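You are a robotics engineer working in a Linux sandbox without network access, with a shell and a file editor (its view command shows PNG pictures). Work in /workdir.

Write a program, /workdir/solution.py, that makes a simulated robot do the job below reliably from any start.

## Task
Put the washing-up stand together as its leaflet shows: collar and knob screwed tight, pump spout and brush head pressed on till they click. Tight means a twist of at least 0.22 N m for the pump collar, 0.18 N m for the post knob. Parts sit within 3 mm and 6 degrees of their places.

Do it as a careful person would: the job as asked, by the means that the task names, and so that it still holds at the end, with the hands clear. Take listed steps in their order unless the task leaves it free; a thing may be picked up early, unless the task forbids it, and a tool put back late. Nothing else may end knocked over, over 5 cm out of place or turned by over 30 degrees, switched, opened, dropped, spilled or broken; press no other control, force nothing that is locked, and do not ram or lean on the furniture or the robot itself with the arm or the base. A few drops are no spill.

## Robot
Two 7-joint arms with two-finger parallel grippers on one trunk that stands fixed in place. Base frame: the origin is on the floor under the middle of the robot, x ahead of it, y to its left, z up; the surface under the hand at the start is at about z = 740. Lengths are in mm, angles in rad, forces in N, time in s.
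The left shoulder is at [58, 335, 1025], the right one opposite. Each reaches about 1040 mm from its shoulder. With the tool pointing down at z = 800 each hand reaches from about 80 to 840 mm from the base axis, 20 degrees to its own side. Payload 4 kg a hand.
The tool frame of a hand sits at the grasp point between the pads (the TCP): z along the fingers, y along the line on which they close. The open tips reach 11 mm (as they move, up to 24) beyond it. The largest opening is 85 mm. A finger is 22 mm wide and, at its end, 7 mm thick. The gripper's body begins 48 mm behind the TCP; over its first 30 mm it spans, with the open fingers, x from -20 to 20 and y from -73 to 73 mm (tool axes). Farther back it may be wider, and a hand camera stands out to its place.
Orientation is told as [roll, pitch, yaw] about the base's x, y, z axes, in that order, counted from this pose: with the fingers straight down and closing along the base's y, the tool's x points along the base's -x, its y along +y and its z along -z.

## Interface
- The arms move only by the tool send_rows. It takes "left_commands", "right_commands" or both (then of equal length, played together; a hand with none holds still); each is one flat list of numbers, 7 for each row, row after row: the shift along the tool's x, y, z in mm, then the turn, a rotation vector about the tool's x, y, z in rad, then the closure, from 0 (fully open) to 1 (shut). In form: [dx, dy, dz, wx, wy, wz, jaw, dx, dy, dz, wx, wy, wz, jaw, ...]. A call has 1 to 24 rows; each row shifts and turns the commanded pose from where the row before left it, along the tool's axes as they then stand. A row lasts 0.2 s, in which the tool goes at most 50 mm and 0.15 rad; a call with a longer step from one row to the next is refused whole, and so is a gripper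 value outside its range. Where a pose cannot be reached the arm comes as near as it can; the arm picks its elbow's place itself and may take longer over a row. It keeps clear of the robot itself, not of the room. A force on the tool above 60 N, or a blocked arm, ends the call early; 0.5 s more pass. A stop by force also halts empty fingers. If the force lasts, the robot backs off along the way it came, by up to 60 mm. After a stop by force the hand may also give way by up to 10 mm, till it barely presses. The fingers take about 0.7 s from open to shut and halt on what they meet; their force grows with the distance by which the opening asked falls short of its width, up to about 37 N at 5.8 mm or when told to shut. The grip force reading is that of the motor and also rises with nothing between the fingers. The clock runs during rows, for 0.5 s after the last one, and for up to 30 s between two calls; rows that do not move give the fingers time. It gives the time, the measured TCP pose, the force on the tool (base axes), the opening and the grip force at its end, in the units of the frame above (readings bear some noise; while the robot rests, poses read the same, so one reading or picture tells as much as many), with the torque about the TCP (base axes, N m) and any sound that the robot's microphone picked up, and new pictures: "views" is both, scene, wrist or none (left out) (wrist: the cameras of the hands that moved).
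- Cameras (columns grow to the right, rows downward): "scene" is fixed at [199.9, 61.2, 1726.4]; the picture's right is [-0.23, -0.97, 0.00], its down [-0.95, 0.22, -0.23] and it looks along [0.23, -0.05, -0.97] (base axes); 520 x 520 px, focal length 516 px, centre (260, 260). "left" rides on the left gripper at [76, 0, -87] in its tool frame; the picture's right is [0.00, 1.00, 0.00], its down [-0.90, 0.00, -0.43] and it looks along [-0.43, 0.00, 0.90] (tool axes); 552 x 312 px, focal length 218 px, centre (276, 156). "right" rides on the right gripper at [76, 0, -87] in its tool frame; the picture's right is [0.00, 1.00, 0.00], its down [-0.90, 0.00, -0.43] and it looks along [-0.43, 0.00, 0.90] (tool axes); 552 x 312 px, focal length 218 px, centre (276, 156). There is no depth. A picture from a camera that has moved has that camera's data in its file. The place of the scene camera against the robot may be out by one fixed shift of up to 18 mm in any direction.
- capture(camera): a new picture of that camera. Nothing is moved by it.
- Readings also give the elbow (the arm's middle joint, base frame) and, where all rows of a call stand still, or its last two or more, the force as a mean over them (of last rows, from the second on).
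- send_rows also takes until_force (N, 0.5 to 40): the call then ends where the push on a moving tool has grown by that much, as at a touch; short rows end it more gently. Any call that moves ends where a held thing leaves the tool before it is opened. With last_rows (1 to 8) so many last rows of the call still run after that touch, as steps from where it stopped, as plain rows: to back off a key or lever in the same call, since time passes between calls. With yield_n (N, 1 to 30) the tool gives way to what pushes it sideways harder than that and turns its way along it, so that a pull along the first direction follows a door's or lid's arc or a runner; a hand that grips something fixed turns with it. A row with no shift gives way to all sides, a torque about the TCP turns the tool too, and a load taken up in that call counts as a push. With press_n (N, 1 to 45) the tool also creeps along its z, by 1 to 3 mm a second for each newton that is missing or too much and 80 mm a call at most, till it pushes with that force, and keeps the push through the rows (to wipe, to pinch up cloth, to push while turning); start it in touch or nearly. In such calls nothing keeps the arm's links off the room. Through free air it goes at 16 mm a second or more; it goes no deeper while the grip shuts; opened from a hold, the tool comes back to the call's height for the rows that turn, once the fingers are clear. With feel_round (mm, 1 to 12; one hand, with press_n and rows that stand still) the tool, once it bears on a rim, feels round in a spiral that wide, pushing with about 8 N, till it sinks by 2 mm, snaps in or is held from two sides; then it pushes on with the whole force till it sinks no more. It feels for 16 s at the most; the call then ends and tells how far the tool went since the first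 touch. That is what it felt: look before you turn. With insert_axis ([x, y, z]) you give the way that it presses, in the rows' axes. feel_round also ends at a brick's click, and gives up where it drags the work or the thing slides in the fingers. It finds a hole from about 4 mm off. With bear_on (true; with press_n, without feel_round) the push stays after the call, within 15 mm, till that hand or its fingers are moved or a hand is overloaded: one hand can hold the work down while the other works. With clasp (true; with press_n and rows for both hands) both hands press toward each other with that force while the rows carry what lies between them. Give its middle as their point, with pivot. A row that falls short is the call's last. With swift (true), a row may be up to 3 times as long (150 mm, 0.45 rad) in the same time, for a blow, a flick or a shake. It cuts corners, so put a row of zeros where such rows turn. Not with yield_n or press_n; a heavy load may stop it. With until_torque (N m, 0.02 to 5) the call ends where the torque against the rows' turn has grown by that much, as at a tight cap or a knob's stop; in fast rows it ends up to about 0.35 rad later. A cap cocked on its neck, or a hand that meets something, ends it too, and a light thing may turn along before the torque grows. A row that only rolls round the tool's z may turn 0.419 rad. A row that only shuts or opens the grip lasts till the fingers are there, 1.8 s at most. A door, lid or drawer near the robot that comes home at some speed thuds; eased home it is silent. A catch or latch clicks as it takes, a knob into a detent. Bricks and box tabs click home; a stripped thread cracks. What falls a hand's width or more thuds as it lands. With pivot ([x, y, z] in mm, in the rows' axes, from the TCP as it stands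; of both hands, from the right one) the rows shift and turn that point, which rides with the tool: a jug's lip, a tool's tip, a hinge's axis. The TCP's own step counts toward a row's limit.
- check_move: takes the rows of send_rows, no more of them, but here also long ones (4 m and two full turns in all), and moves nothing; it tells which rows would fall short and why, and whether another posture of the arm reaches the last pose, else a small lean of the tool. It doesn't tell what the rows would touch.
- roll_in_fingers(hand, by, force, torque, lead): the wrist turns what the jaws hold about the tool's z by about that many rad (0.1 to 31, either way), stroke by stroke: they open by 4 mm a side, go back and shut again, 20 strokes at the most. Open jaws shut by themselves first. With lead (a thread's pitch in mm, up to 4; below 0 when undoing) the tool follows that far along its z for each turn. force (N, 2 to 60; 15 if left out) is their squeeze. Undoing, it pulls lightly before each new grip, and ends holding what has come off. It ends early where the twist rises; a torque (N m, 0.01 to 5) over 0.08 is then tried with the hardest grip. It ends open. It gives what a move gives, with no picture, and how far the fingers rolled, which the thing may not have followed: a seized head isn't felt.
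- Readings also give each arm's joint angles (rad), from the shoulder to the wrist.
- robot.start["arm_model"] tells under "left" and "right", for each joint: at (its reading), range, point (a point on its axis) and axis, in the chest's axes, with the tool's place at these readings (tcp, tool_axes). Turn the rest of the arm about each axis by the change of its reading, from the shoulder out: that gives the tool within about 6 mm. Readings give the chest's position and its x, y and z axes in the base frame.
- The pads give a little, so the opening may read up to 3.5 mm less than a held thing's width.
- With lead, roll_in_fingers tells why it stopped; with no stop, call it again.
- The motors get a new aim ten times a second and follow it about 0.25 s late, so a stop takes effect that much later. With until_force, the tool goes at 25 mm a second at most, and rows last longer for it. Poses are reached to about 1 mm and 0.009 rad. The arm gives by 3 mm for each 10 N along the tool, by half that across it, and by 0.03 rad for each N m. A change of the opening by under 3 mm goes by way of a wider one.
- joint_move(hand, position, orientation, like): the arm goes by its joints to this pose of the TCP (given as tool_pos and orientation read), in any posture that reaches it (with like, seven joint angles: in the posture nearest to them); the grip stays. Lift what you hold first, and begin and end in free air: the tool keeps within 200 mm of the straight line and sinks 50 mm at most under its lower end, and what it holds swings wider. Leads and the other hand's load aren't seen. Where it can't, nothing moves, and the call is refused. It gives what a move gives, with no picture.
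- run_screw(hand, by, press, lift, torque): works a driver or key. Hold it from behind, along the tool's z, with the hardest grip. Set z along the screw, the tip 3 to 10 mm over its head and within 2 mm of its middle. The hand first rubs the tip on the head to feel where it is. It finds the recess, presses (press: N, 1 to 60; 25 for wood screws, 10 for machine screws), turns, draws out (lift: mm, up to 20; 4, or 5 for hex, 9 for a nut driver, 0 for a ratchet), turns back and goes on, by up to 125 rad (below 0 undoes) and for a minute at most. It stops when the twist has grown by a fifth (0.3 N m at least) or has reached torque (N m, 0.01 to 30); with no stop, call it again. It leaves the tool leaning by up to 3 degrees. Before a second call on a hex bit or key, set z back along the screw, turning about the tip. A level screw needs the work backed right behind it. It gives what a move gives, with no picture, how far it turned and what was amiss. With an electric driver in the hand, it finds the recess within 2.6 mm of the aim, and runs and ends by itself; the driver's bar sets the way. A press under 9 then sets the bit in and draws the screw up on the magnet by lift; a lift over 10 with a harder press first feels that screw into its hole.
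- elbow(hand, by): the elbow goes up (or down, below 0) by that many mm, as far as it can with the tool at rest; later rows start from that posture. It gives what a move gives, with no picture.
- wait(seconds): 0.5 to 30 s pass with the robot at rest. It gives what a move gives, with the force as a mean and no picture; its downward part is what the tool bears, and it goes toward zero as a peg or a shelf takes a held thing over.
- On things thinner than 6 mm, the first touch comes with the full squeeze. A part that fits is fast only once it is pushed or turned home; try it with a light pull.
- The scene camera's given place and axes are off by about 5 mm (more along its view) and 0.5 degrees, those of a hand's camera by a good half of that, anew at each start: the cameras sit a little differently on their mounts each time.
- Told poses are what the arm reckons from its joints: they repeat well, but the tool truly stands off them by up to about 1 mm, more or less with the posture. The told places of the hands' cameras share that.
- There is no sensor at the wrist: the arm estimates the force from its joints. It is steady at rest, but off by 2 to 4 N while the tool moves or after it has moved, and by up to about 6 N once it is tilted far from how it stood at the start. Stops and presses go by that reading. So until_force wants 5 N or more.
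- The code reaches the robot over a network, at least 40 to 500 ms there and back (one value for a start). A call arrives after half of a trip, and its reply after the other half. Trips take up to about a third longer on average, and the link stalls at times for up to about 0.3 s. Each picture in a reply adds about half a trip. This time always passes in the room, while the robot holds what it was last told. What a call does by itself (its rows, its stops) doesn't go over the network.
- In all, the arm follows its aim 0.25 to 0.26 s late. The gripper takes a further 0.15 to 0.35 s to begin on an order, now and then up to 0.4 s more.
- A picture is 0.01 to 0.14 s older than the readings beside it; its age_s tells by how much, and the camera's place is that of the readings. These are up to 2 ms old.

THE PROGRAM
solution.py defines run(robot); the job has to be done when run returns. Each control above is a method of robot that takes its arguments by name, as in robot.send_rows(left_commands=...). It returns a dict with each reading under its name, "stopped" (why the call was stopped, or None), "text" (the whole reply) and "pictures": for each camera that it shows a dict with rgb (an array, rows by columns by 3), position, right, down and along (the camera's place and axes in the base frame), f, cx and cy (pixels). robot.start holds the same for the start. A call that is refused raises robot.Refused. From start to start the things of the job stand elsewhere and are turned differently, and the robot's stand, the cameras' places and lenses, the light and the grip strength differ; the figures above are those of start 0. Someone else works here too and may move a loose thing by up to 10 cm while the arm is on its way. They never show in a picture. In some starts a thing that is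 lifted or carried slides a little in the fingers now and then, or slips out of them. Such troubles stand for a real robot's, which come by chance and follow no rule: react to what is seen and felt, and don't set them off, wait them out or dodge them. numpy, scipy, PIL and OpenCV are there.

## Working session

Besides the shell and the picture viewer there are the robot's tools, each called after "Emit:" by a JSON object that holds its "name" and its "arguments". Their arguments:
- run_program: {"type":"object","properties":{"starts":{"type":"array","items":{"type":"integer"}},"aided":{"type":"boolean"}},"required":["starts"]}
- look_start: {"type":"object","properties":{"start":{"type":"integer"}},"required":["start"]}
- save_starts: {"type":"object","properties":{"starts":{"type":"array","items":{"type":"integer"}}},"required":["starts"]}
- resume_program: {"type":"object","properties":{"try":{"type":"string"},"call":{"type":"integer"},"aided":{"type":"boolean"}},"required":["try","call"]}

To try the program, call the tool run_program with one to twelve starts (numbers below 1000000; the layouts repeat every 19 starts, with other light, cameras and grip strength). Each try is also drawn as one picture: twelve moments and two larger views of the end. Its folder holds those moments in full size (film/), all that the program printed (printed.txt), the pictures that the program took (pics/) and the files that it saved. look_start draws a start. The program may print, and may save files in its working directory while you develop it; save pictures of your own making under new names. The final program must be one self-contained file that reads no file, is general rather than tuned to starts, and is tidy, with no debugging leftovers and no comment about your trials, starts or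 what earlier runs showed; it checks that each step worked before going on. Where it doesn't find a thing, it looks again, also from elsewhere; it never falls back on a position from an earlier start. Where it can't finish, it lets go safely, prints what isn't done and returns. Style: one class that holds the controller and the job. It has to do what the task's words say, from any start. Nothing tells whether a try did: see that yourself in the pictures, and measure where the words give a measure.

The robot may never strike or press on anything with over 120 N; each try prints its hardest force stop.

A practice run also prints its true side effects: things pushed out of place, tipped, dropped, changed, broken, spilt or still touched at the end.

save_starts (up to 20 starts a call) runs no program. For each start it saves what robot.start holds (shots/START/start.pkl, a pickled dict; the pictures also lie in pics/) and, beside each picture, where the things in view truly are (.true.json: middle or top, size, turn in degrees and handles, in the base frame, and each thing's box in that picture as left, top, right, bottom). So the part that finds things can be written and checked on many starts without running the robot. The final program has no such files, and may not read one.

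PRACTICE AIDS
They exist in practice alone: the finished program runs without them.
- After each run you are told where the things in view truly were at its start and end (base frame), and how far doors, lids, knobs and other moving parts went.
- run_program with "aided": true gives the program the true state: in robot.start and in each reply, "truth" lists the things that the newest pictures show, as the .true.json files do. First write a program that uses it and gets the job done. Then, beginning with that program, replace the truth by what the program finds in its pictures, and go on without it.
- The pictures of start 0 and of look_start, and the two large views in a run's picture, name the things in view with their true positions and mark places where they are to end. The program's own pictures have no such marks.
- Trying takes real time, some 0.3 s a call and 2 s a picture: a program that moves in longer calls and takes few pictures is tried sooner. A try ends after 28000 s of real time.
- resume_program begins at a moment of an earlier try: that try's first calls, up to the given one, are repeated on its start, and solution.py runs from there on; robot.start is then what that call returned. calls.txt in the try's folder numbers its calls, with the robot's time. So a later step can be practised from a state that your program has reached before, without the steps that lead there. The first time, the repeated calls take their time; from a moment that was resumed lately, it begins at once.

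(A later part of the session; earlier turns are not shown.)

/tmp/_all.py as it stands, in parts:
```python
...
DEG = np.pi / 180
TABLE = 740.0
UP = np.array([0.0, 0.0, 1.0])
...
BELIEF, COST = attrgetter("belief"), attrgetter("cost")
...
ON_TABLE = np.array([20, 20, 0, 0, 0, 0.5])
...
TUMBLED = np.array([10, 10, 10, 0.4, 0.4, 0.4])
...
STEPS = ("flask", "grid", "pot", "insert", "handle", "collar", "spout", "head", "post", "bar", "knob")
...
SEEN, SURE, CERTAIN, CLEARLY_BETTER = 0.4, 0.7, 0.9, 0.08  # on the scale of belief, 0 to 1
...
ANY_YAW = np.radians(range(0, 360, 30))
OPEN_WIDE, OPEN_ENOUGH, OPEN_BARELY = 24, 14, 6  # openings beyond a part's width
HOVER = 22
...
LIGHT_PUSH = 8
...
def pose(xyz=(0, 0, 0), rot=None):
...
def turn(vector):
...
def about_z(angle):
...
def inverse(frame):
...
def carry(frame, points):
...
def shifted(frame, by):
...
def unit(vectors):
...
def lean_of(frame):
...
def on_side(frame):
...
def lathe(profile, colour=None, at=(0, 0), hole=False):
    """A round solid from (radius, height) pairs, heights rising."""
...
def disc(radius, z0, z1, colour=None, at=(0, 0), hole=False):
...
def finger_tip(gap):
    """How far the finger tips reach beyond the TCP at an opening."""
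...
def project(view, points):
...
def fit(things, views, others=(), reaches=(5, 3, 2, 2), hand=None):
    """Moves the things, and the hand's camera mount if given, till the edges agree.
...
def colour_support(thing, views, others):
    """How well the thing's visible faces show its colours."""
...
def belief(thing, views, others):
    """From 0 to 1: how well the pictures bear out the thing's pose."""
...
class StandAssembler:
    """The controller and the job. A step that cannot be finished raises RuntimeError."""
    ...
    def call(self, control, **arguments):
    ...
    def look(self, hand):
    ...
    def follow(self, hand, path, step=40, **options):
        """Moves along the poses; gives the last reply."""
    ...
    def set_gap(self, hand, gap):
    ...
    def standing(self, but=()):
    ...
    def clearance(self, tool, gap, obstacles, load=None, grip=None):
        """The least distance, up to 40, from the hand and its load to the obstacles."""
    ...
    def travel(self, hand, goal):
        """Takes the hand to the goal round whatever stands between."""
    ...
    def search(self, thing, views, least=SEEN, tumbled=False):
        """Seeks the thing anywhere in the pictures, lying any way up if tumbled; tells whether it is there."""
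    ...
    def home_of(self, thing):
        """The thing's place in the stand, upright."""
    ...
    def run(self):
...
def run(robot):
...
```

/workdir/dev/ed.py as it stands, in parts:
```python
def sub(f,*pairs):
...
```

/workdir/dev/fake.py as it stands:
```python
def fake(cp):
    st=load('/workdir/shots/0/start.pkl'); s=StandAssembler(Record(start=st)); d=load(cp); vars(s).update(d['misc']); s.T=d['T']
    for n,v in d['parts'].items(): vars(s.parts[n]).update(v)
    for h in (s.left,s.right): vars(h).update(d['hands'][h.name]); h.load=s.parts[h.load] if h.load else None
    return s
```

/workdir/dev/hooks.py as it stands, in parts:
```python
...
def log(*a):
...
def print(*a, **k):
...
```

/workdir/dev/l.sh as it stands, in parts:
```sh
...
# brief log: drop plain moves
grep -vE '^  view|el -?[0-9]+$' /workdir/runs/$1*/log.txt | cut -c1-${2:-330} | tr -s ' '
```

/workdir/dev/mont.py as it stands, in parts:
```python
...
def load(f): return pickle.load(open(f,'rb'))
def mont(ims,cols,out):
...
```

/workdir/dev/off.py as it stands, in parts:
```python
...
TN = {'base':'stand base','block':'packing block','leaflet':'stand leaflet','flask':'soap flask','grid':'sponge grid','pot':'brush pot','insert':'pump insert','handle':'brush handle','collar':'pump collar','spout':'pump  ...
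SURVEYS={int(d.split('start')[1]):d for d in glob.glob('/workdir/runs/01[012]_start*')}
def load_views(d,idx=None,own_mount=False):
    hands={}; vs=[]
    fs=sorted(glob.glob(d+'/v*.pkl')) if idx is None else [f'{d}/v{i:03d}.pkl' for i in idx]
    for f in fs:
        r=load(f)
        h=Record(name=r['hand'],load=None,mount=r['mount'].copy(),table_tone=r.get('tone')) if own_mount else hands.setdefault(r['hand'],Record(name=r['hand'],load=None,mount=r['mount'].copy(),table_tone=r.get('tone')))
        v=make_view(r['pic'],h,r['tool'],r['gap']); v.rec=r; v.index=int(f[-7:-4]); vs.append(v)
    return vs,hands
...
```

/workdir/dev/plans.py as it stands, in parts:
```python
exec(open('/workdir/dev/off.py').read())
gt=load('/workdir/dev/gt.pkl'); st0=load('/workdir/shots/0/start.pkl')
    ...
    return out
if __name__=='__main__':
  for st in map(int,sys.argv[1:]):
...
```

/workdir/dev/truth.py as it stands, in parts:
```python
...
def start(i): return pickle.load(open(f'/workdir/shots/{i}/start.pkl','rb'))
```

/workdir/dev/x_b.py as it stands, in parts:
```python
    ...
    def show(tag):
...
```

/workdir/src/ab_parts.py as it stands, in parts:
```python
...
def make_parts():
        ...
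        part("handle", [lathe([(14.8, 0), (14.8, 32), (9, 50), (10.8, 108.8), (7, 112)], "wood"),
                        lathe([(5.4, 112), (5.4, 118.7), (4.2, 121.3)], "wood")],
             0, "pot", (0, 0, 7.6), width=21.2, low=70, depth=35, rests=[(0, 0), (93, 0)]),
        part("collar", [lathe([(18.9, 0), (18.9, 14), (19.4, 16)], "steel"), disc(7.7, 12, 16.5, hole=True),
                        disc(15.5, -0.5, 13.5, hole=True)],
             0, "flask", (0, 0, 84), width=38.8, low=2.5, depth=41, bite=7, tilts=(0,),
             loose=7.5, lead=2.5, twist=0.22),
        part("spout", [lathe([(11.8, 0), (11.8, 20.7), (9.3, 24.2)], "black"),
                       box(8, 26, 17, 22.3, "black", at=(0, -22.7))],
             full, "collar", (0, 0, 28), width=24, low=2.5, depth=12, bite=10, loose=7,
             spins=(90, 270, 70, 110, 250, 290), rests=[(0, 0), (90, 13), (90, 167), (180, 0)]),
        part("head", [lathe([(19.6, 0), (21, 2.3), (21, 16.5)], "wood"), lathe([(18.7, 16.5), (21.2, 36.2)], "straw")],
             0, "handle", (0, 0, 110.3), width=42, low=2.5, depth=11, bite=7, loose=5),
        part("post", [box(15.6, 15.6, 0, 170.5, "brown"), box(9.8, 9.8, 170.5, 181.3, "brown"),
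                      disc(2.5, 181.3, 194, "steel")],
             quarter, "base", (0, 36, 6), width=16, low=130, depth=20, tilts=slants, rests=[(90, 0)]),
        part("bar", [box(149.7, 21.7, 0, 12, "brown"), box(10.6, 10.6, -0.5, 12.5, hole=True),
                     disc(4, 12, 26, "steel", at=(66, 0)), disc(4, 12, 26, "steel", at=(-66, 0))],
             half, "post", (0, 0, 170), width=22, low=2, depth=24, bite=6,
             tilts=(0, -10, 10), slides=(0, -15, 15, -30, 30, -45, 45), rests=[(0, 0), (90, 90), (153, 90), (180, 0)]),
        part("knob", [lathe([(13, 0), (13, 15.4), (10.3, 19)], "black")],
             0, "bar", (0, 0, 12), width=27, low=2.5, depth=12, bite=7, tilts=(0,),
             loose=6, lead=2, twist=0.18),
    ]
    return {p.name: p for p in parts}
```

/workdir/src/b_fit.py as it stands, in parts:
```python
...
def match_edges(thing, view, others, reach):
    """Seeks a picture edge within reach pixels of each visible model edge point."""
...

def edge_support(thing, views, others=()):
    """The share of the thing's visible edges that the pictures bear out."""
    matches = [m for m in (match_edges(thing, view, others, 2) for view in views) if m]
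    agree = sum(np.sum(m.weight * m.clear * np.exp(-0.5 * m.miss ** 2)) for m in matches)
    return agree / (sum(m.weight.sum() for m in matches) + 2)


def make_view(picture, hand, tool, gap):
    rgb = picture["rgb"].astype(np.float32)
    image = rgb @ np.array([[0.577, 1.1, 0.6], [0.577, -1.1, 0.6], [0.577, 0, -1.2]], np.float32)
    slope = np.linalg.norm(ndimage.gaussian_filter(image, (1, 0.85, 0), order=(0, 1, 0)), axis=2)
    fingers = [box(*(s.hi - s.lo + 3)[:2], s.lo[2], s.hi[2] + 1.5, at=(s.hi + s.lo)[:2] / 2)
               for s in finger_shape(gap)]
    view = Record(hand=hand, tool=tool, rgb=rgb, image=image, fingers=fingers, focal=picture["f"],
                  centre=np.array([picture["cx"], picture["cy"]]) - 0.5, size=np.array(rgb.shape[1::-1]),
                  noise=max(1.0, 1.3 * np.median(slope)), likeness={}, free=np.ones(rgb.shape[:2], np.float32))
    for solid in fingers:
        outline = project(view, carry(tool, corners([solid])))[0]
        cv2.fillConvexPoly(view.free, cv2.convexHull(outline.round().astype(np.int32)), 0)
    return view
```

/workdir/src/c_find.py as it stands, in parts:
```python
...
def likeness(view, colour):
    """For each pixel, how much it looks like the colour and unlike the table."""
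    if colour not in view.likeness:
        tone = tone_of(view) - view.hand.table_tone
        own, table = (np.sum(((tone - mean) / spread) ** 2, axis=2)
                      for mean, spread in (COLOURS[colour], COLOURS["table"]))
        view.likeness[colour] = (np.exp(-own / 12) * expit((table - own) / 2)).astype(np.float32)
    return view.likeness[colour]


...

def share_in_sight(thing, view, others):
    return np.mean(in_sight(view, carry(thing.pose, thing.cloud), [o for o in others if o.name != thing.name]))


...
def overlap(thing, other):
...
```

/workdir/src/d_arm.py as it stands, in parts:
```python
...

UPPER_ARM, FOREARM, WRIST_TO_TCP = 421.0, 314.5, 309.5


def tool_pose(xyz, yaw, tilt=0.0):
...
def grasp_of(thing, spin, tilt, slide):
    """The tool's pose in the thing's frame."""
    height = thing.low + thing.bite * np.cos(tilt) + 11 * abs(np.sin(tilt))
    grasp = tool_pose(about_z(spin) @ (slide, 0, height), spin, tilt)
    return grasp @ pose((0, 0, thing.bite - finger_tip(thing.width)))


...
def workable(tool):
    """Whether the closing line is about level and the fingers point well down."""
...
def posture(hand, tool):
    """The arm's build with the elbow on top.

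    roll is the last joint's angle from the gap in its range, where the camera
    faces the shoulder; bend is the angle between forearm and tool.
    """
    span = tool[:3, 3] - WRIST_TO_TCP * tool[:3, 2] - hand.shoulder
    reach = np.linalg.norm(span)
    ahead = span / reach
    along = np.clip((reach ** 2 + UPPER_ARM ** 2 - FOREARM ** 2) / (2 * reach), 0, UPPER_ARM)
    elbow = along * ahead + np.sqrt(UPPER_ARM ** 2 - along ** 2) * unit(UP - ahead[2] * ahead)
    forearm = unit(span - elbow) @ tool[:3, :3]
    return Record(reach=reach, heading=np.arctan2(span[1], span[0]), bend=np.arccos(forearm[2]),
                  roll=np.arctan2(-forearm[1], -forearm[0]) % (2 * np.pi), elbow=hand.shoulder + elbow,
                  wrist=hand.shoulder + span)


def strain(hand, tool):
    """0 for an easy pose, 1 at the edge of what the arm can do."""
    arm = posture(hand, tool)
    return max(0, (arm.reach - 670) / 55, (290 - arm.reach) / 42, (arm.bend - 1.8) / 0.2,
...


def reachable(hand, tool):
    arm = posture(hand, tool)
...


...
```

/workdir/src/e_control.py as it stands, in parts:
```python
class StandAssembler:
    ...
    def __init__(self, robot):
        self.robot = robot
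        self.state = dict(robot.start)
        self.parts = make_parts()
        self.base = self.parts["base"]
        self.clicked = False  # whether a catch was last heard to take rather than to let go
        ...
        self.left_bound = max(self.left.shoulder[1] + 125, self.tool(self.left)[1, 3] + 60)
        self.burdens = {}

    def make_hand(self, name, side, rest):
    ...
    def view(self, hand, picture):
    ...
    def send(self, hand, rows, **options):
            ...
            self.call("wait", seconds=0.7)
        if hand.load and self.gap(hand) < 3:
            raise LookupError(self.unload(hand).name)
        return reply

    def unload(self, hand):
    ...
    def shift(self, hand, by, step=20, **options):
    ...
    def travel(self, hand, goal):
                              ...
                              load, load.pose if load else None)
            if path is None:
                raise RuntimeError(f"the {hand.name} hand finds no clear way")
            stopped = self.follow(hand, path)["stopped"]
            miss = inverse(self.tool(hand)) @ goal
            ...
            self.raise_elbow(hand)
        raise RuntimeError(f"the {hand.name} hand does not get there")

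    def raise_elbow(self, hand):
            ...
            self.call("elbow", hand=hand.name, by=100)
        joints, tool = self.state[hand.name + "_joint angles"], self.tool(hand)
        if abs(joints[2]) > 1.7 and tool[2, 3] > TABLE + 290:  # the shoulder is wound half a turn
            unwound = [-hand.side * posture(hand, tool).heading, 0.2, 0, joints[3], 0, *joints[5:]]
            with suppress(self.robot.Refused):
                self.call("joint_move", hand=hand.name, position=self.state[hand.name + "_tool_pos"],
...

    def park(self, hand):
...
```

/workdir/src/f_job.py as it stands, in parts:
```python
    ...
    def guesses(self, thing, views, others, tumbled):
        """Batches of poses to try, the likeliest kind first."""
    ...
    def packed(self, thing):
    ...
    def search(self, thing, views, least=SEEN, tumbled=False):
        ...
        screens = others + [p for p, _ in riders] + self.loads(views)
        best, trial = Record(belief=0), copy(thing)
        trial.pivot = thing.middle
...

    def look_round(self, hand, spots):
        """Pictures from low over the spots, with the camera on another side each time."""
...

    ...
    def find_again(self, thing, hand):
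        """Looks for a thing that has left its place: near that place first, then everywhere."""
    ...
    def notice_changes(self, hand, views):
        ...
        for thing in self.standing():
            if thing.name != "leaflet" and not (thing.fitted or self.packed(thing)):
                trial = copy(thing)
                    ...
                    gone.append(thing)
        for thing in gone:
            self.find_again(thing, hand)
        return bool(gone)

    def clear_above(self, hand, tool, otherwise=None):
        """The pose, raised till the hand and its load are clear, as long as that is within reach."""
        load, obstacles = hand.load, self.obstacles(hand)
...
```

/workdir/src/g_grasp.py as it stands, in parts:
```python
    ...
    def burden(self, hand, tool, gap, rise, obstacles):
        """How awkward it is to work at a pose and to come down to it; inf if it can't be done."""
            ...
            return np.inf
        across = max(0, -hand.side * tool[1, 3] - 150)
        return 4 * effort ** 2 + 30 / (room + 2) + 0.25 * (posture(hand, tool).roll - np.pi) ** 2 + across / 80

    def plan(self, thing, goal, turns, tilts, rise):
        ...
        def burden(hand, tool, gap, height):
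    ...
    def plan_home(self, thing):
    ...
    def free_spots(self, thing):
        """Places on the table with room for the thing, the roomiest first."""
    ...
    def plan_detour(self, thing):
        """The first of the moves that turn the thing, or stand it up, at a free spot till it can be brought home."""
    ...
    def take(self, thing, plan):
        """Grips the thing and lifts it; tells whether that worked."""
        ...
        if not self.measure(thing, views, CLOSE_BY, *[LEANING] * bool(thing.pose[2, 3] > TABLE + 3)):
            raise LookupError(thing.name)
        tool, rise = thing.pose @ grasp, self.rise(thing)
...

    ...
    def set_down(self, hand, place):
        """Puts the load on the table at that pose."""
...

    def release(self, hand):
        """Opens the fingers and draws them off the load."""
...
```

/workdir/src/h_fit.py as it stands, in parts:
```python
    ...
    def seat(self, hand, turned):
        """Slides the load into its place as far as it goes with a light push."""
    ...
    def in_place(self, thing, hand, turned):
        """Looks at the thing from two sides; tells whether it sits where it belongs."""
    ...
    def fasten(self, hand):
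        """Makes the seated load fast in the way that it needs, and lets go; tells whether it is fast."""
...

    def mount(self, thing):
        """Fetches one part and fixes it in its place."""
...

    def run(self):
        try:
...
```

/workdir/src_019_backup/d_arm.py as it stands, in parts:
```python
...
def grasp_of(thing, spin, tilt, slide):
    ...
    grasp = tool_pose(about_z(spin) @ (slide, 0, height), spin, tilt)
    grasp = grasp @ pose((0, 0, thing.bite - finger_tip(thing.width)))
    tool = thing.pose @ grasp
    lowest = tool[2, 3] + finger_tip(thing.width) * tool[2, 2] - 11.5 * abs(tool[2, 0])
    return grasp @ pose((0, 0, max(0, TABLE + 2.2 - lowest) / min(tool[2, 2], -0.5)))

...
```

View /workdir/pics/m.png

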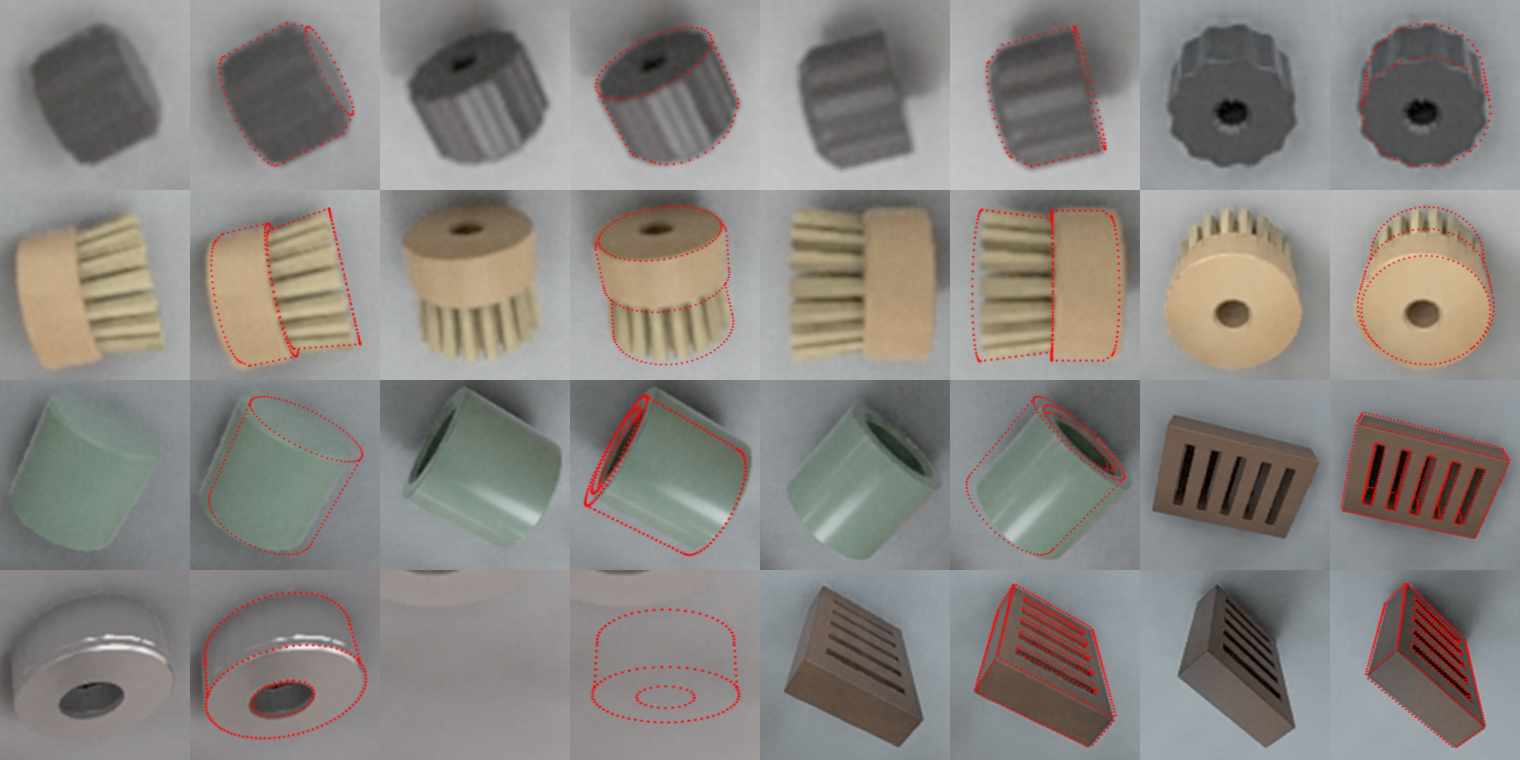

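```bash
cd /workdir && python3 - <<'P'
exec(open('dev/ed.py').read())
sub('src/ab_parts.py',
('''lathe([(18.7, 16.5), (21.2, 36.2)], "straw")],''','''lathe([(18.7, 16.5), (21.2, 36.2)], "straw"),
                      disc(5.3, -0.5, 11, hole=True)],'''),
('''(10.3, 19)], "black")],''','''(10.3, 19)], "black"), disc(3, -0.5, 13, hole=True)],'''),
('''at=(0, -22.7))],''','''at=(0, -22.7)), disc(4.3, -0.5, 12, hole=True)],'''))
sub('src/b_fit.py',
(('def edge_support','def make_view'),'''def edge_tally(thing, views, others):
    """How much of the thing's visible edges the pictures bear out, and how much there is of them."""
    matches = [m for m in (match_edges(thing, view, others, 2) for view in views) if m]
    return (sum(np.sum(m.weight * m.clear * np.exp(-0.5 * m.miss ** 2)) for m in matches),
            sum(m.weight.sum() for m in matches))


def edge_support(thing, views, others):
    agree, total = edge_tally(thing, views, others)
    return agree / (total + 2)


'''))
P
cat > dev/rests.py <<'P'
exec(open('/workdir/dev/off.py').read()); exec(open('/workdir/dev/fake.py').read())
import re
_pol=polished; OUT=[]
def polished(t,f,vs,others,slack):
    r=_pol(t,f,vs,others,slack); q=copy(t); q.pose=r.pose; a,n=edge_tally(q,vs,others); c=colour_support(q,vs,others)
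    if r.belief>.35 and slack is not TUMBLED: OUT.append(f'{lean_of(r.pose)/DEG:.0f}'+(f'y{np.degrees(np.arctan2(r.pose[1,2],r.pose[0,2])):.0f}' if on_side(r.pose) else '')+f':b{r.belief:.2f},n{n:.0f},c{c:.2f},E{(a-SEEN*n)*c:.0f}')
    return r
def state(d,idx):
    vs,_=load_views(d,idx,True); s=StandAssembler(Record(start=load('/workdir/shots/0/start.pkl')))
    for n,(po,held,fitted) in vs[-1].rec['parts'].items(): s.parts[n].pose=None if held else po; s.parts[n].fitted=fitted
    for v in vs:
        if v.hand.table_tone is None: v.hand.table_tone=load(d+'/cp_flask.pkl')['hands'][v.hand.name]['table_tone']
    return s,vs
def case(run,name,idx=None):
    d=glob.glob('/workdir/runs/'+run)[0]
    if idx is None:
        m=re.search(rf'measure {name} True (\[.*?\])',open(d+'/log.txt').read())
        if not m: return
        idx=eval(m[1])
    s,vs=state(d,idx); OUT.clear(); t=s.parts[name]; l0=lean_of(t.pose)/DEG; y0=np.degrees(np.arctan2(t.pose[1,2],t.pose[0,2]))
    ok=s.search(t,vs,tumbled=True); print(run[-2:],name,f'{l0:.0f}'+(f'y{y0:.0f}' if on_side(t.pose) else ''),'->',round(lean_of(t.pose)/DEG) if ok else None,' '.join(OUT).replace('0.','.'),flush=True)
if __name__=='__main__':
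    for a in sys.argv[1:]:
        a=a.split(':'); case(a[0],a[1],eval('['+a[2]+']') if len(a)>2 else None)
P
export OMP_NUM_THREADS=1; python3 dev/rests.py 021_start41:knob:{26\,27\,28,33\,34\,35} 021_start44:head:{26\,27\,28,33\,34\,35} 021_start46:pot:26,27,28 019_start53:collar:76,77,78 019_start{38,41,50,52}:head > /tmp/a.txt 2>&1 & python3 dev/rests.py 019_start{38,41,51}:{pot,collar} 019_start{38,41,50}:{knob,spout} > /tmp/b.txt 2>&1; wait; cat /tmp/a.txt /tmp/b.txt; grep -B8 -m1 '^FIND AGAIN collar' runs/021_start51/log.txt | grep view; grep -m2 -A100 '^FIND AGAIN collar' runs/021_start51/log.txt | grep -m2 '^search' | cut -c1-200
```

```text
41 knob 90y-120 -> 90 0:b.42,n128,c.78,E3 90y-120:b.82,n154,c.80,E53 180:b.40,n179,c.70,E0
41 knob 180 -> 180 0:b.50,n129,c.85,E12 90y81:b.49,n144,c.79,E11 90y-68:b.40,n56,c.47,E1 180:b.80,n180,c.84,E62
44 head 90y-120 -> 90 0:b.39,n344,c.63,E-1 90y-121:b.78,n321,c.81,E99 180:b.36,n353,c.61,E-8
44 head 180 -> 0 0:b.74,n337,c.62,E73 90y48:b.41,n352,c.63,E3 180:b.59,n347,c.80,E55 180:b.37,n58,c.19,E2
46 pot 90y90 -> 90 90y91:b.73,n289,c.84,E82 180:b.44,n274,c.74,E8
53 collar 0 -> 180 0:b.58,n311,c.54,E31 90y80:b.44,n105,c.43,E4 90y-141:b.40,n23,c.25,E1 180:b.63,n490,c.60,E67
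38 head 0 -> 0 0:b.77,n169,c.76,E49 90y78:b.50,n224,c.60,E15 180:b.56,n177,c.54,E16
41 head 0 -> 0 0:b.74,n165,c.79,E45 90y-134:b.49,n208,c.58,E12 180:b.49,n172,c.49,E8
50 head 0 -> 0 0:b.75,n169,c.77,E47 90y-26:b.54,n194,c.65,E19 180:b.58,n176,c.60,E19
52 head 0 -> 0 0:b.73,n125,c.83,E35 90y-82:b.55,n213,c.64,E20 180:b.57,n140,c.56,E14
38 pot 0 -> 0 0:b.82,n328,c.80,E113 90y134:b.43,n186,c.67,E5 180:b.80,n171,c.77,E54
38 collar 0 -> 0 0:b.86,n181,c.85,E72 90y-160:b.36,n158,c.62,E-3 180:b.37,n311,c.81,E-7
41 pot 0 -> 180 0:b.83,n403,c.83,E147 90y89:b.48,n216,c.68,E13 180:b.88,n172,c.80,E67
41 collar 0 -> 0 0:b.86,n168,c.77,E61 90y179:b.38,n135,c.57,E-1 90y-94:b.61,n58,c.51,E7 180:b.45,n270,c.75,E11
51 pot 0 -> 0 0:b.80,n374,c.74,E112 90y136:b.41,n203,c.63,E2 180:b.77,n168,c.71,E45
51 collar 0 -> 0 0:b.78,n187,c.78,E57 180:b.39,n320,c.74,E-1
38 knob 0 -> 0 0:b.61,n108,c.80,E20 90y56:b.47,n95,c.68,E5 180:b.48,n115,c.71,E8
38 spout 0 -> 0 0:b.79,n124,c.91,E46 90y96:b.45,n148,c.68,E6 90y-72:b.43,n136,c.72,E3 180:b.46,n151,c.76,E8
41 knob 0 -> 0 0:b.64,n105,c.88,E23 90y14:b.54,n93,c.80,E12 180:b.51,n106,c.83,E11
41 spout 0 -> 0 0:b.79,n126,c.90,E45 90y-138:b.46,n134,c.69,E6 90y32:b.45,n133,c.64,E5 180:b.50,n142,c.71,E11
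50 knob 0 -> 0 0:b.76,n72,c.88,E24 90y-95:b.58,n81,c.81,E13 180:b.54,n100,c.83,E13
50 spout 0 -> 0 0:b.73,n124,c.89,E38 90y-149:b.41,n143,c.75,E2 90y61:b.44,n130,c.72,E4 180:b.51,n138,c.79,E13
  view 45 left
  view 46 left
search collar True 9s [47, 48, 49] 0@-0:0.78 0@26:0.27 90@0:0.46 90@26:0.46 180@-0:0.56 180@26:0.30 0@-0:0.78 0.78 at [388.2 180.8 748. ] y6.5 l0.0 | err [ 1.2  0.8 -0. ] y-167.0 l0
search collar True 12s [50, 51, 52] 0@-0:0.76 0@26:0.18 90@0:0.29 90@26:0.20 180@-0:0.35 180@26:0.16 0@-0:0.76 0.76 at [388.1 180.8 748. ] y-3.2 l0.0 | err [ 1.1  0.8 -0. ] y-167.0 l0
```

```bash
cd /workdir && cat > dev/lines.py <<'P'
exec(open('/workdir/dev/rests.py').read().split("if __name__")[0])
ims=[]
for a in sys.argv[1:]:
    run,name,idx=a.split(':'); s,vs=state(glob.glob('/workdir/runs/'+run)[0],eval('['+idx+']')); t=s.parts[name]; o=s.standing([t])
    fit([t],vs,o,(5,3,2)); print(name,belief(t,vs,o),colour_support(t,vs,o))
    for v in vs:
        m=match_edges(t,v,o,2)
        if not m: continue
        px=project(v,carry(t.pose,m.model))[0]; c=(px.min(0)+px.max(0))/2; h=(px.max(0)-px.min(0)).max()/2+6; z=int(np.ceil(150/h))
        im=cv2.resize(gam(v.rgb,.7),None,fx=z,fy=z,interpolation=cv2.INTER_CUBIC); g=m.clear*np.exp(-.5*m.miss**2)
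        for p,q in zip(px,g): cv2.circle(im,tuple(int(x) for x in np.round(((p+.5)*z-.5)*16)),24,(int(255*(1-q)),0,int(255*q)),-1,cv2.LINE_AA,4)
        ims.append(cv2.resize(cv2.getRectSubPix(im,(int(2*h*z),)*2,tuple(float(x) for x in c*z)),(280,280)))
mont(ims,5,'/workdir/pics/m.png')
P
sed -i "s#load(d+'/cp_flask.pkl')\['hands'\]\[v.hand.name\]\['table_tone'\]#load(d+'/cp_flask.pkl')['hands'][v.hand.name]['table_tone']#" dev/rests.py; python3 dev/lines.py 021_start44:head:33,34,35 021_start51:collar:45,46
```

```text
head 0.5925174818038313 0.80038786
collar 0.2306124170438407 0.038216453
```

View /workdir/pics/m.png

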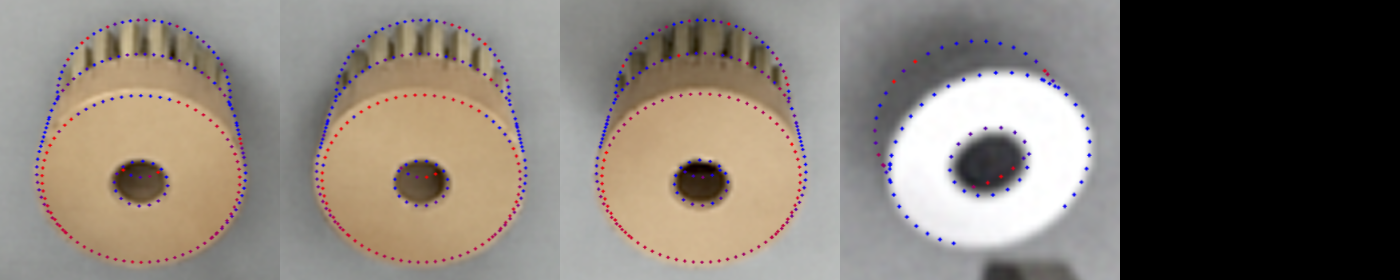

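```bash
cd /workdir && python3 - <<'P'
exec(open('dev/ed.py').read())
sub('src/ab_parts.py',
(('''[lathe([(19.6, 0), (21, 2.3)''','''             0, "handle"'''),'''[disc(20.9, 0, 16.5, "wood"), lathe([(18.7, 16.5), (21.2, 36.2)], "straw"),
                      disc(5.3, -0.5, 11, hole=True)],
'''))
sub('src/c_find.py',
('''        view.likeness[colour] = (np.exp(-own / 12) * expit((table - own) / 2)).astype(np.float32)
''','''        glare = 0.5 * (colour == "steel") * (view.rgb.max(2) > 245)
        view.likeness[colour] = np.maximum(np.exp(-own / 12) * expit((table - own) / 2), glare).astype(np.float32)
'''),
('''def share_in_sight''','''def evidence(thing, found, views, others):
    """How much of the pictures a find explains: unlike belief, it is less for a side with less to show."""
    trial = copy(thing)
    trial.pose = found.pose
    agree, total = edge_tally(trial, views, others)
    return (agree - (SEEN - 0.1) * total) * colour_support(trial, views, others)


def share_in_sight'''))
sub('src/f_job.py',
(('        best, trial = Record(belief=0), copy(thing)','    def look_round'),'''        finds, trial = [], copy(thing)
        trial.pivot = thing.middle
        for batch in self.guesses(thing, views, others, tumbled):
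            found = Record(belief=0)
            for trial.pose in batch:
                if (any(overlap(trial, o) for o in others if not (o.name == "block" and self.packed(trial)))
                        or all(share_in_sight(trial, view, others) < 0.25 for view in views)):
                    continue
                for rider, offset in riders:
                    rider.pose = trial.pose @ offset
                fit([trial], views, screens, (7, 4, 2) if thing.width else (9, 5, 3, 2))
                found = max(found, Record(belief=belief(trial, views, screens), pose=trial.pose), key=BELIEF)
            if found.belief and thing.width:
                found = polished(thing, found, views, screens, ON_TABLE)
            if found.belief > (SEEN - 0.1 if tumbled else least):
                finds.append(found)
            if found.belief > SEEN + CLEARLY_BETTER and not tumbled:
                break
        best = max(finds, key=lambda find: evidence(thing, find, views, screens), default=Record(belief=0))
        if finds and tumbled:
            propped = polished(thing, best, views, screens, TUMBLED)
            best = propped if propped.belief > best.belief + 2 * CLEARLY_BETTER else best
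        if best.belief > least:
            thing.pose = best.pose
        for rider, offset in riders:
            rider.pose = thing.pose @ offset
        return best.belief > least

'''),
('''            if thing.name != "leaflet" and not (thing.fitted or self.packed(thing)):''','''            if not (thing.name in self.unmoved or thing.fitted or self.packed(thing)):'''),
('''        for thing in gone:
            self.find_again(thing, hand)
''','''        for thing in gone:
            before = thing.pose[:3, 3]
            self.find_again(thing, hand)
            if np.linalg.norm(thing.pose[:3, 3] - before) < 5:
                self.unmoved.append(thing.name)
'''))
sub('src/d_arm.py',
('''    return max(0, (arm.reach - 670) / 55, (290 - arm.reach) / 42, (arm.bend - 1.8) / 0.2,
               (0.45 - arm.bend) / 0.35, (abs(arm.roll - np.pi) - 135 * DEG) / (35 * DEG), (190 - arm.wrist[0]) / 60)
''','''    return max(0, (arm.reach - 670) / 55, (290 - arm.reach) / 42, (arm.bend - 1.8) / 0.2, (0.55 - arm.bend) / 0.3,
               (abs(arm.roll - np.pi) - 135 * DEG) / (35 * DEG), (190 - arm.wrist[0]) / 60,
               (-hand.side * arm.heading - 48 * DEG) / (14 * DEG))
'''),
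('''    return 246 < arm.reach < 726 and arm.bend < 2.03 and arm.wrist[0] > 120
''','''    return (246 < arm.reach < 726 and 0.15 < arm.bend < 2.03
            and arm.wrist[0] > 120 and -hand.side * arm.heading < 66 * DEG)
'''))
sub('src/e_control.py',
('''        self.burdens = {}
''','''        self.burdens = {}  # what planning has worked out since anything last moved
        self.unmoved = []  # things that are not to be doubted during this step
        self.shunned = []  # postures that an arm failed to get to during this step
'''),
('''            if path is None:
                raise RuntimeError(f"the {hand.name} hand finds no clear way")
''','''            if path is None:
                break
'''),
('''        raise RuntimeError(f"the {hand.name} hand does not get there")
''','''        self.shunned.append((hand.name, posture(hand, goal)))
        raise RuntimeError(f"the {hand.name} hand finds no clear way")
'''),
(('        joints, tool = self.state','            with suppress(self.robot.Refused)'),'''        joints, arm = self.state[hand.name + "_joint angles"], posture(hand, self.tool(hand))
        wound = max(abs(joints[2]), abs(joints[4])) > 1.7  # shoulder or wrist stand half a turn round
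        if wound and self.tool(hand)[2, 3] > TABLE + 290:
            unwound = [-hand.side * arm.heading, 0.2, 0, joints[3], 0, arm.bend, hand.side * (np.pi - arm.roll)]
'''))
sub('src/g_grasp.py',
('''        across = max(0, -hand.side * tool[1, 3] - 150)
        return 4 * effort ** 2 + 30 / (room + 2) + 0.25 * (posture(hand, tool).roll - np.pi) ** 2 + across / 80
''','''        arm, across = posture(hand, tool), max(0, -hand.side * tool[1, 3] - 150)
        failures = sum(name == hand.name and np.linalg.norm(arm.wrist - bad.wrist) < 120 and abs(arm.roll - bad.roll) < 1
                       for name, bad in self.shunned)
        return 4 * effort ** 2 + 30 / (room + 2) + 0.25 * (arm.roll - np.pi) ** 2 + across / 80 + 40 * failures
'''),
('''    def release(self, hand):''','''    def put_aside(self, hand):
        """Puts the load on a free spot, in any way in which it rests there."""
        thing, obstacles = hand.load, self.obstacles(hand)
        for rest, spot in product(thing.rests, self.free_spots(thing)):
            places = [pose(spot, about_z(yaw)) @ rest @ turned for turned, yaw in product(thing.turns, ANY_YAW)]
            options = [Record(place=place, cost=self.burden(hand, tool, thing.width + OPEN_WIDE, HOVER, obstacles))
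                       for place, tool in zip(places, places @ inverse(thing.pose)) if workable(tool)]
            if options and min(map(COST, options)) < np.inf:
                return self.set_down(hand, min(options, key=COST).place)
        raise RuntimeError(f"there is no room to put the {thing.name} down")

    def release(self, hand):'''))
sub('src/d_arm.py',
('''    return grasp @ pose((0, 0, thing.bite - finger_tip(thing.width)))
''','''    grasp = grasp @ pose((0, 0, thing.bite - finger_tip(thing.width)))
    cloud = carry(inverse(grasp), thing.cloud)
    return grasp @ pose((0, 0, np.min(cloud[np.abs(cloud[:, 1]) > 16, 2] + KNUCKLES, initial=0)))
'''),
('''    """The tool's pose in the thing's frame."""''','''    """The tool's pose in the thing's frame, drawn back where the thing would meet the knuckles."""'''),
('= 421.0, 314.5, 309.5\n','= 421.0, 314.5, 309.5\nKNUCKLES = 32  # so far behind the TCP the room between the fingers narrows\n'))
sub('src/h_fit.py',
(('    def mount(self','    def run(self'),'''    def fetch(self, thing):
        """Brings the thing into its place, by way of the table where it must be turned first; gives the plan."""
        for _ in range(10):
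            self.burdens.clear()
            direct = self.plan_home(thing)
            plan = direct or self.plan_detour(thing)
            if plan is None:
                break
            try:
                if self.take(thing, plan):
                    if direct:
                        self.seat(plan.hand, plan.turned)
                        return plan
                    self.set_down(plan.hand, plan.goal @ plan.turned)
            except LookupError:
                self.find_again(thing, plan.hand)
        raise RuntimeError(f"neither hand can bring the {thing.name} to its place")

    def mount(self, thing):
        """Fetches one part and fixes it in its place, starting afresh where that fails."""
        self.unmoved, self.shunned = ["leaflet"], []
        for attempt in range(4):
            for hand in (self.left, self.right):
                if hand.load:
                    self.put_aside(hand)
            if attempt or thing.pose is None:
                self.find_again(thing, self.left if thing.pose is None or thing.pose[1, 3] > 0 else self.right)
            try:
                plan = self.fetch(thing)
                fast = self.fasten(plan.hand)
                thing.fitted = self.in_place(thing, plan.hand, plan.turned) and fast
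            except (LookupError, RuntimeError) as trouble:
                fault = str(trouble)
                continue
            if thing.fitted:
                return
            fault = f"the {thing.name} does not sit {'right' if fast else 'fast'}"
            if thing.twist or thing.loose and fast:
                break
        raise RuntimeError(fault)

    def withdraw(self, hand):
        """Puts down what the hand still holds and takes the hand clear."""
        with suppress(RuntimeError, LookupError):
            if hand.load:
                self.put_aside(hand)
        with suppress(RuntimeError, LookupError):
            if hand.load:
                self.shift(hand, (TABLE - self.tool(hand)[2, 3]) * UP, until_force=LIGHT_PUSH)
                self.release(hand)
            self.park(hand)

'''),
('raise LookupError(thing.name)','raise LookupError(f"the {thing.name} is not in its place")'))
sub('src/g_grasp.py',('raise LookupError(thing.name)','raise LookupError(f"the {thing.name} is gone")'))
sub('src/e_control.py',('raise LookupError(self.unload(hand).name)','raise LookupError(f"the {self.unload(hand).name} has left the fingers")'))
P
export OMP_NUM_THREADS=1; (python3 dev/rests.py 021_start44:head:{26\,27\,28,33\,34\,35} 019_start{38,41,50,52}:head 019_start41:pot;  python3 dev/plans.py 19 20 21 22 23 24 25 26 ) > /tmp/a.txt 2>&1 & python3 dev/plans.py 27 28 29 30 31 32 33 34 35 36 37 > /tmp/b.txt 2>&1; wait; cat /tmp/a.txt /tmp/b.txt
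```

```text
44 head 90y-120 -> 90 0:b.39,n339,c.59,E-2 90y-121:b.81,n332,c.78,E107 180:b.35,n393,c.59,E-11
44 head 180 -> 180 0:b.76,n337,c.60,E74 90y-93:b.41,n355,c.62,E3 180:b.83,n390,c.80,E136
38 head 0 -> 0 0:b.76,n170,c.76,E48 90y22:b.51,n193,c.62,E13 180:b.48,n218,c.50,E9
41 head 0 -> 0 0:b.71,n167,c.77,E41 90y-125:b.50,n215,c.59,E13 180:b.67,n207,c.58,E33
50 head 0 -> 0 0:b.72,n171,c.77,E43 90y155:b.52,n220,c.58,E15 180:b.47,n208,c.45,E9
52 head 0 -> 180 0:b.72,n129,c.81,E35 90y79:b.52,n209,c.58,E16 180:b.74,n179,c.64,E39
41 pot 0 -> 0 0:b.83,n403,c.83,E147 90y89:b.48,n216,c.68,E13 180:b.88,n172,c.80,E67
19 13 insert:r11/10/24/0 spout:l7/10/24/0
20 18 grid:l8/10/24/0 insert:r9/10/24/0 collar:detour[549. 299.]l39/10/24/0 knob:detour[ 306. -136.]r43/10/24/0
21 16 grid:l8/10/24/0 insert:l10/10/24/0
22 8 insert:r11/10/24/0
23 12 grid:l9/10/24/0 insert:l10/10/24/0
24 12 grid:l8/10/24/0 insert:r10/10/24/0
25 13 grid:l7/10/24/0 pot:r7/10/24/0 insert:detour[537. 293.]l66/80/24/0,l18/42/24/0 spout:l7/10/24/0 bar:r8/10/24/0
26 15 insert:l18/42/24/0 collar:detour[540. 329.]l39/10/24/0 spout:l8/10/24/0 head:r5/10/24/0 bar:l8/10/24/0 knob:detour[540. 329.]l42/20/24/0
27 14 grid:l10/10/24/0 pot:l7/10/24/0 insert:l10/10/24/0 knob:detour[ 405. -136.]l41/10/24/0
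28 13 flask:l4/10/24/0 insert:l10/10/24/0 spout:l7/10/24/0 head:r5/10/24/0 bar:l12/0/14/30
29 11 flask:l5/10/24/0 grid:l8/10/24/0 insert:r10/10/24/0 bar:r7/10/24/0
30 13 insert:l12/20/24/0 post:r7/10/24/0
31 13 grid:l10/0/24/10 insert:r11/10/24/0 spout:l5/10/24/0
32 15 grid:l11/10/24/0 insert:l19/42/24/0 post:l5/10/24/0 knob:detour[381. -61.]l39/10/24/0
33 16 insert:r10/10/24/0 spout:l6/10/24/0 head:r6/10/24/0
34 17 insert:r9/10/24/0 head:r5/10/24/0 knob:detour[ 375. -199.]r40/10/24/0
35 11 grid:l8/10/24/0 pot:r8/10/24/0 insert:r10/10/24/0 spout:l7/10/24/0
36 16 grid:l10/10/24/0 insert:l11/10/24/0 bar:r7/10/24/0
37 11 grid:l8/10/24/0 pot:r8/10/24/0 insert:r20/42/24/0 collar:detour[447. 281.]l39/10/24/0 head:r5/10/24/0 bar:l9/0/14/30
```

```bash
cd /workdir && python3 - <<'P'
exec(open('dev/ed.py').read())
sub('src/d_arm.py',
('''(190 - arm.wrist[0]) / 60,
               (-hand.side * arm.heading - 48 * DEG) / (14 * DEG))''','''(190 - arm.wrist[0]) / 60,
               (arm.crossing - 60 * DEG) / (12 * DEG))'''),
('''    return (246 < arm.reach < 726 and 0.15 < arm.bend < 2.03
            and arm.wrist[0] > 120 and -hand.side * arm.heading < 66 * DEG)
''','''    return 246 < arm.reach < 726 and 0.15 < arm.bend < 2.03 and arm.wrist[0] > 120 and arm.crossing < 76 * DEG
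'''),
('''bend is the angle between forearm and tool.
''','''bend is the angle between forearm and tool; crossing
    tells how far the arm swings in front of the trunk, which a tilted tool adds to.
'''),
(('    return Record(reach=reach, heading','def strain'),'''    heading = np.arctan2(span[1], span[0])
    return Record(reach=reach, heading=heading, crossing=(np.pi - lean_of(tool)) / 4 - hand.side * heading,
                  bend=np.arccos(forearm[2]), roll=np.arctan2(-forearm[1], -forearm[0]) % (2 * np.pi),
                  elbow=hand.shoulder + elbow, wrist=hand.shoulder + span)


'''))
sub('src/c_find.py',('* colour_support(trial, views, others)\n','* colour_support(trial, views, others) ** 2\n'))
P
sed -i 's/E{(a-SEEN\*n)\*c:.0f}/E{evidence(t,r,vs,others):.0f}/' dev/rests.py
cat > dev/x_drop.py <<'P'
# drops parts on purpose (dev only) and lets the program recover
class Drop(Dev):
    def seat(s, hand, turned):
        t = hand.load
        if t.name in s.todo:
            s.todo.remove(t.name)
            s.travel(hand, shifted(s.tool(hand), (TABLE + s.rng.uniform(90, 140) - carry(s.tool(hand) @ t.pose, t.cloud)[:, 2].min()) * UP))
            tool = s.tool(hand); way = unit((s.home_of(t) - tool)[:3, 3] * [1, 1, 0])
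            goal = shifted(tool, 30 * way) @ pose(rot=turn([s.rng.uniform(-.3, .3), s.rng.uniform(-.3, .3), 0]))
            if s.clearance(goal, 85, s.obstacles(hand), t, t.pose) > 10: s.follow(hand, [goal])
            s.unload(hand); s.set_gap(hand, 85); s.call('wait', seconds=2); s.follow(hand, [tool]); s.look(hand)
            log('DROPPED', t.name, s.T.get(TN[t.name])['centre'], 'tilt', s.T.get(TN[t.name])['tilt'], 'from', t.pose[:3, 3].round())
            raise LookupError('dropped')
        return super().seat(hand, turned)
    def mount(s, t):
        if t.on != 'base' and not s.parts[t.on].fitted or t.name == 'collar' and not s.parts['insert'].fitted: return
        try: super().mount(t)
        except RuntimeError as e:
            log('GAVE UP', t.name, e)
            for h in (s.left, s.right): s.withdraw(h)
def run(robot):
    s = Drop(robot); s.rng = np.random.default_rng(int(sum(robot.start['left_tool_pos']) * 10))
    s.todo = list(s.rng.choice(STEPS, NDROP, replace=False)); log('TODO', s.todo)
    try: s.run()
    except Exception: log(traceback.format_exc()); print('EXC')
NDROP = 4
P
dev/par.sh dev/plans.py | sed -E 's/ insert:[lr][0-9]+\/10\/24\/0//' | tr '\n' '|'; dev/build.sh dev/x_drop.py
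```

```text
19 8 spout:l7/10/24/0|20 10 collar:r10/0/24/0|21 11|22 8|23 10 grid:l9/10/24/0|24 9|25 9 grid:l7/10/24/0 insert:detour[537. 293.]l66/80/24/0,l18/42/24/0|26 7 insert:l18/42/24/0 head:r5/10/24/0 bar:l8/10/24/0|27 9 grid:l10/10/24/0|28 14 flask:l4/10/24/0 bar:l12/0/14/30|29 7|30 8 insert:l12/20/24/0 post:r7/10/24/0|31 8 grid:r10/0/24/10 spout:l5/10/24/0|32 12 grid:r10/0/24/0 insert:l19/42/24/0 post:l5/10/24/0 knob:detour[381. -61.]l39/10/24/0|33 12 head:r6/10/24/0|34 11|35 8 spout:l7/10/24/0|36 11|37 5 grid:l8/10/24/0 pot:r8/10/24/0 insert:r20/42/24/0|1699 solution.py
```

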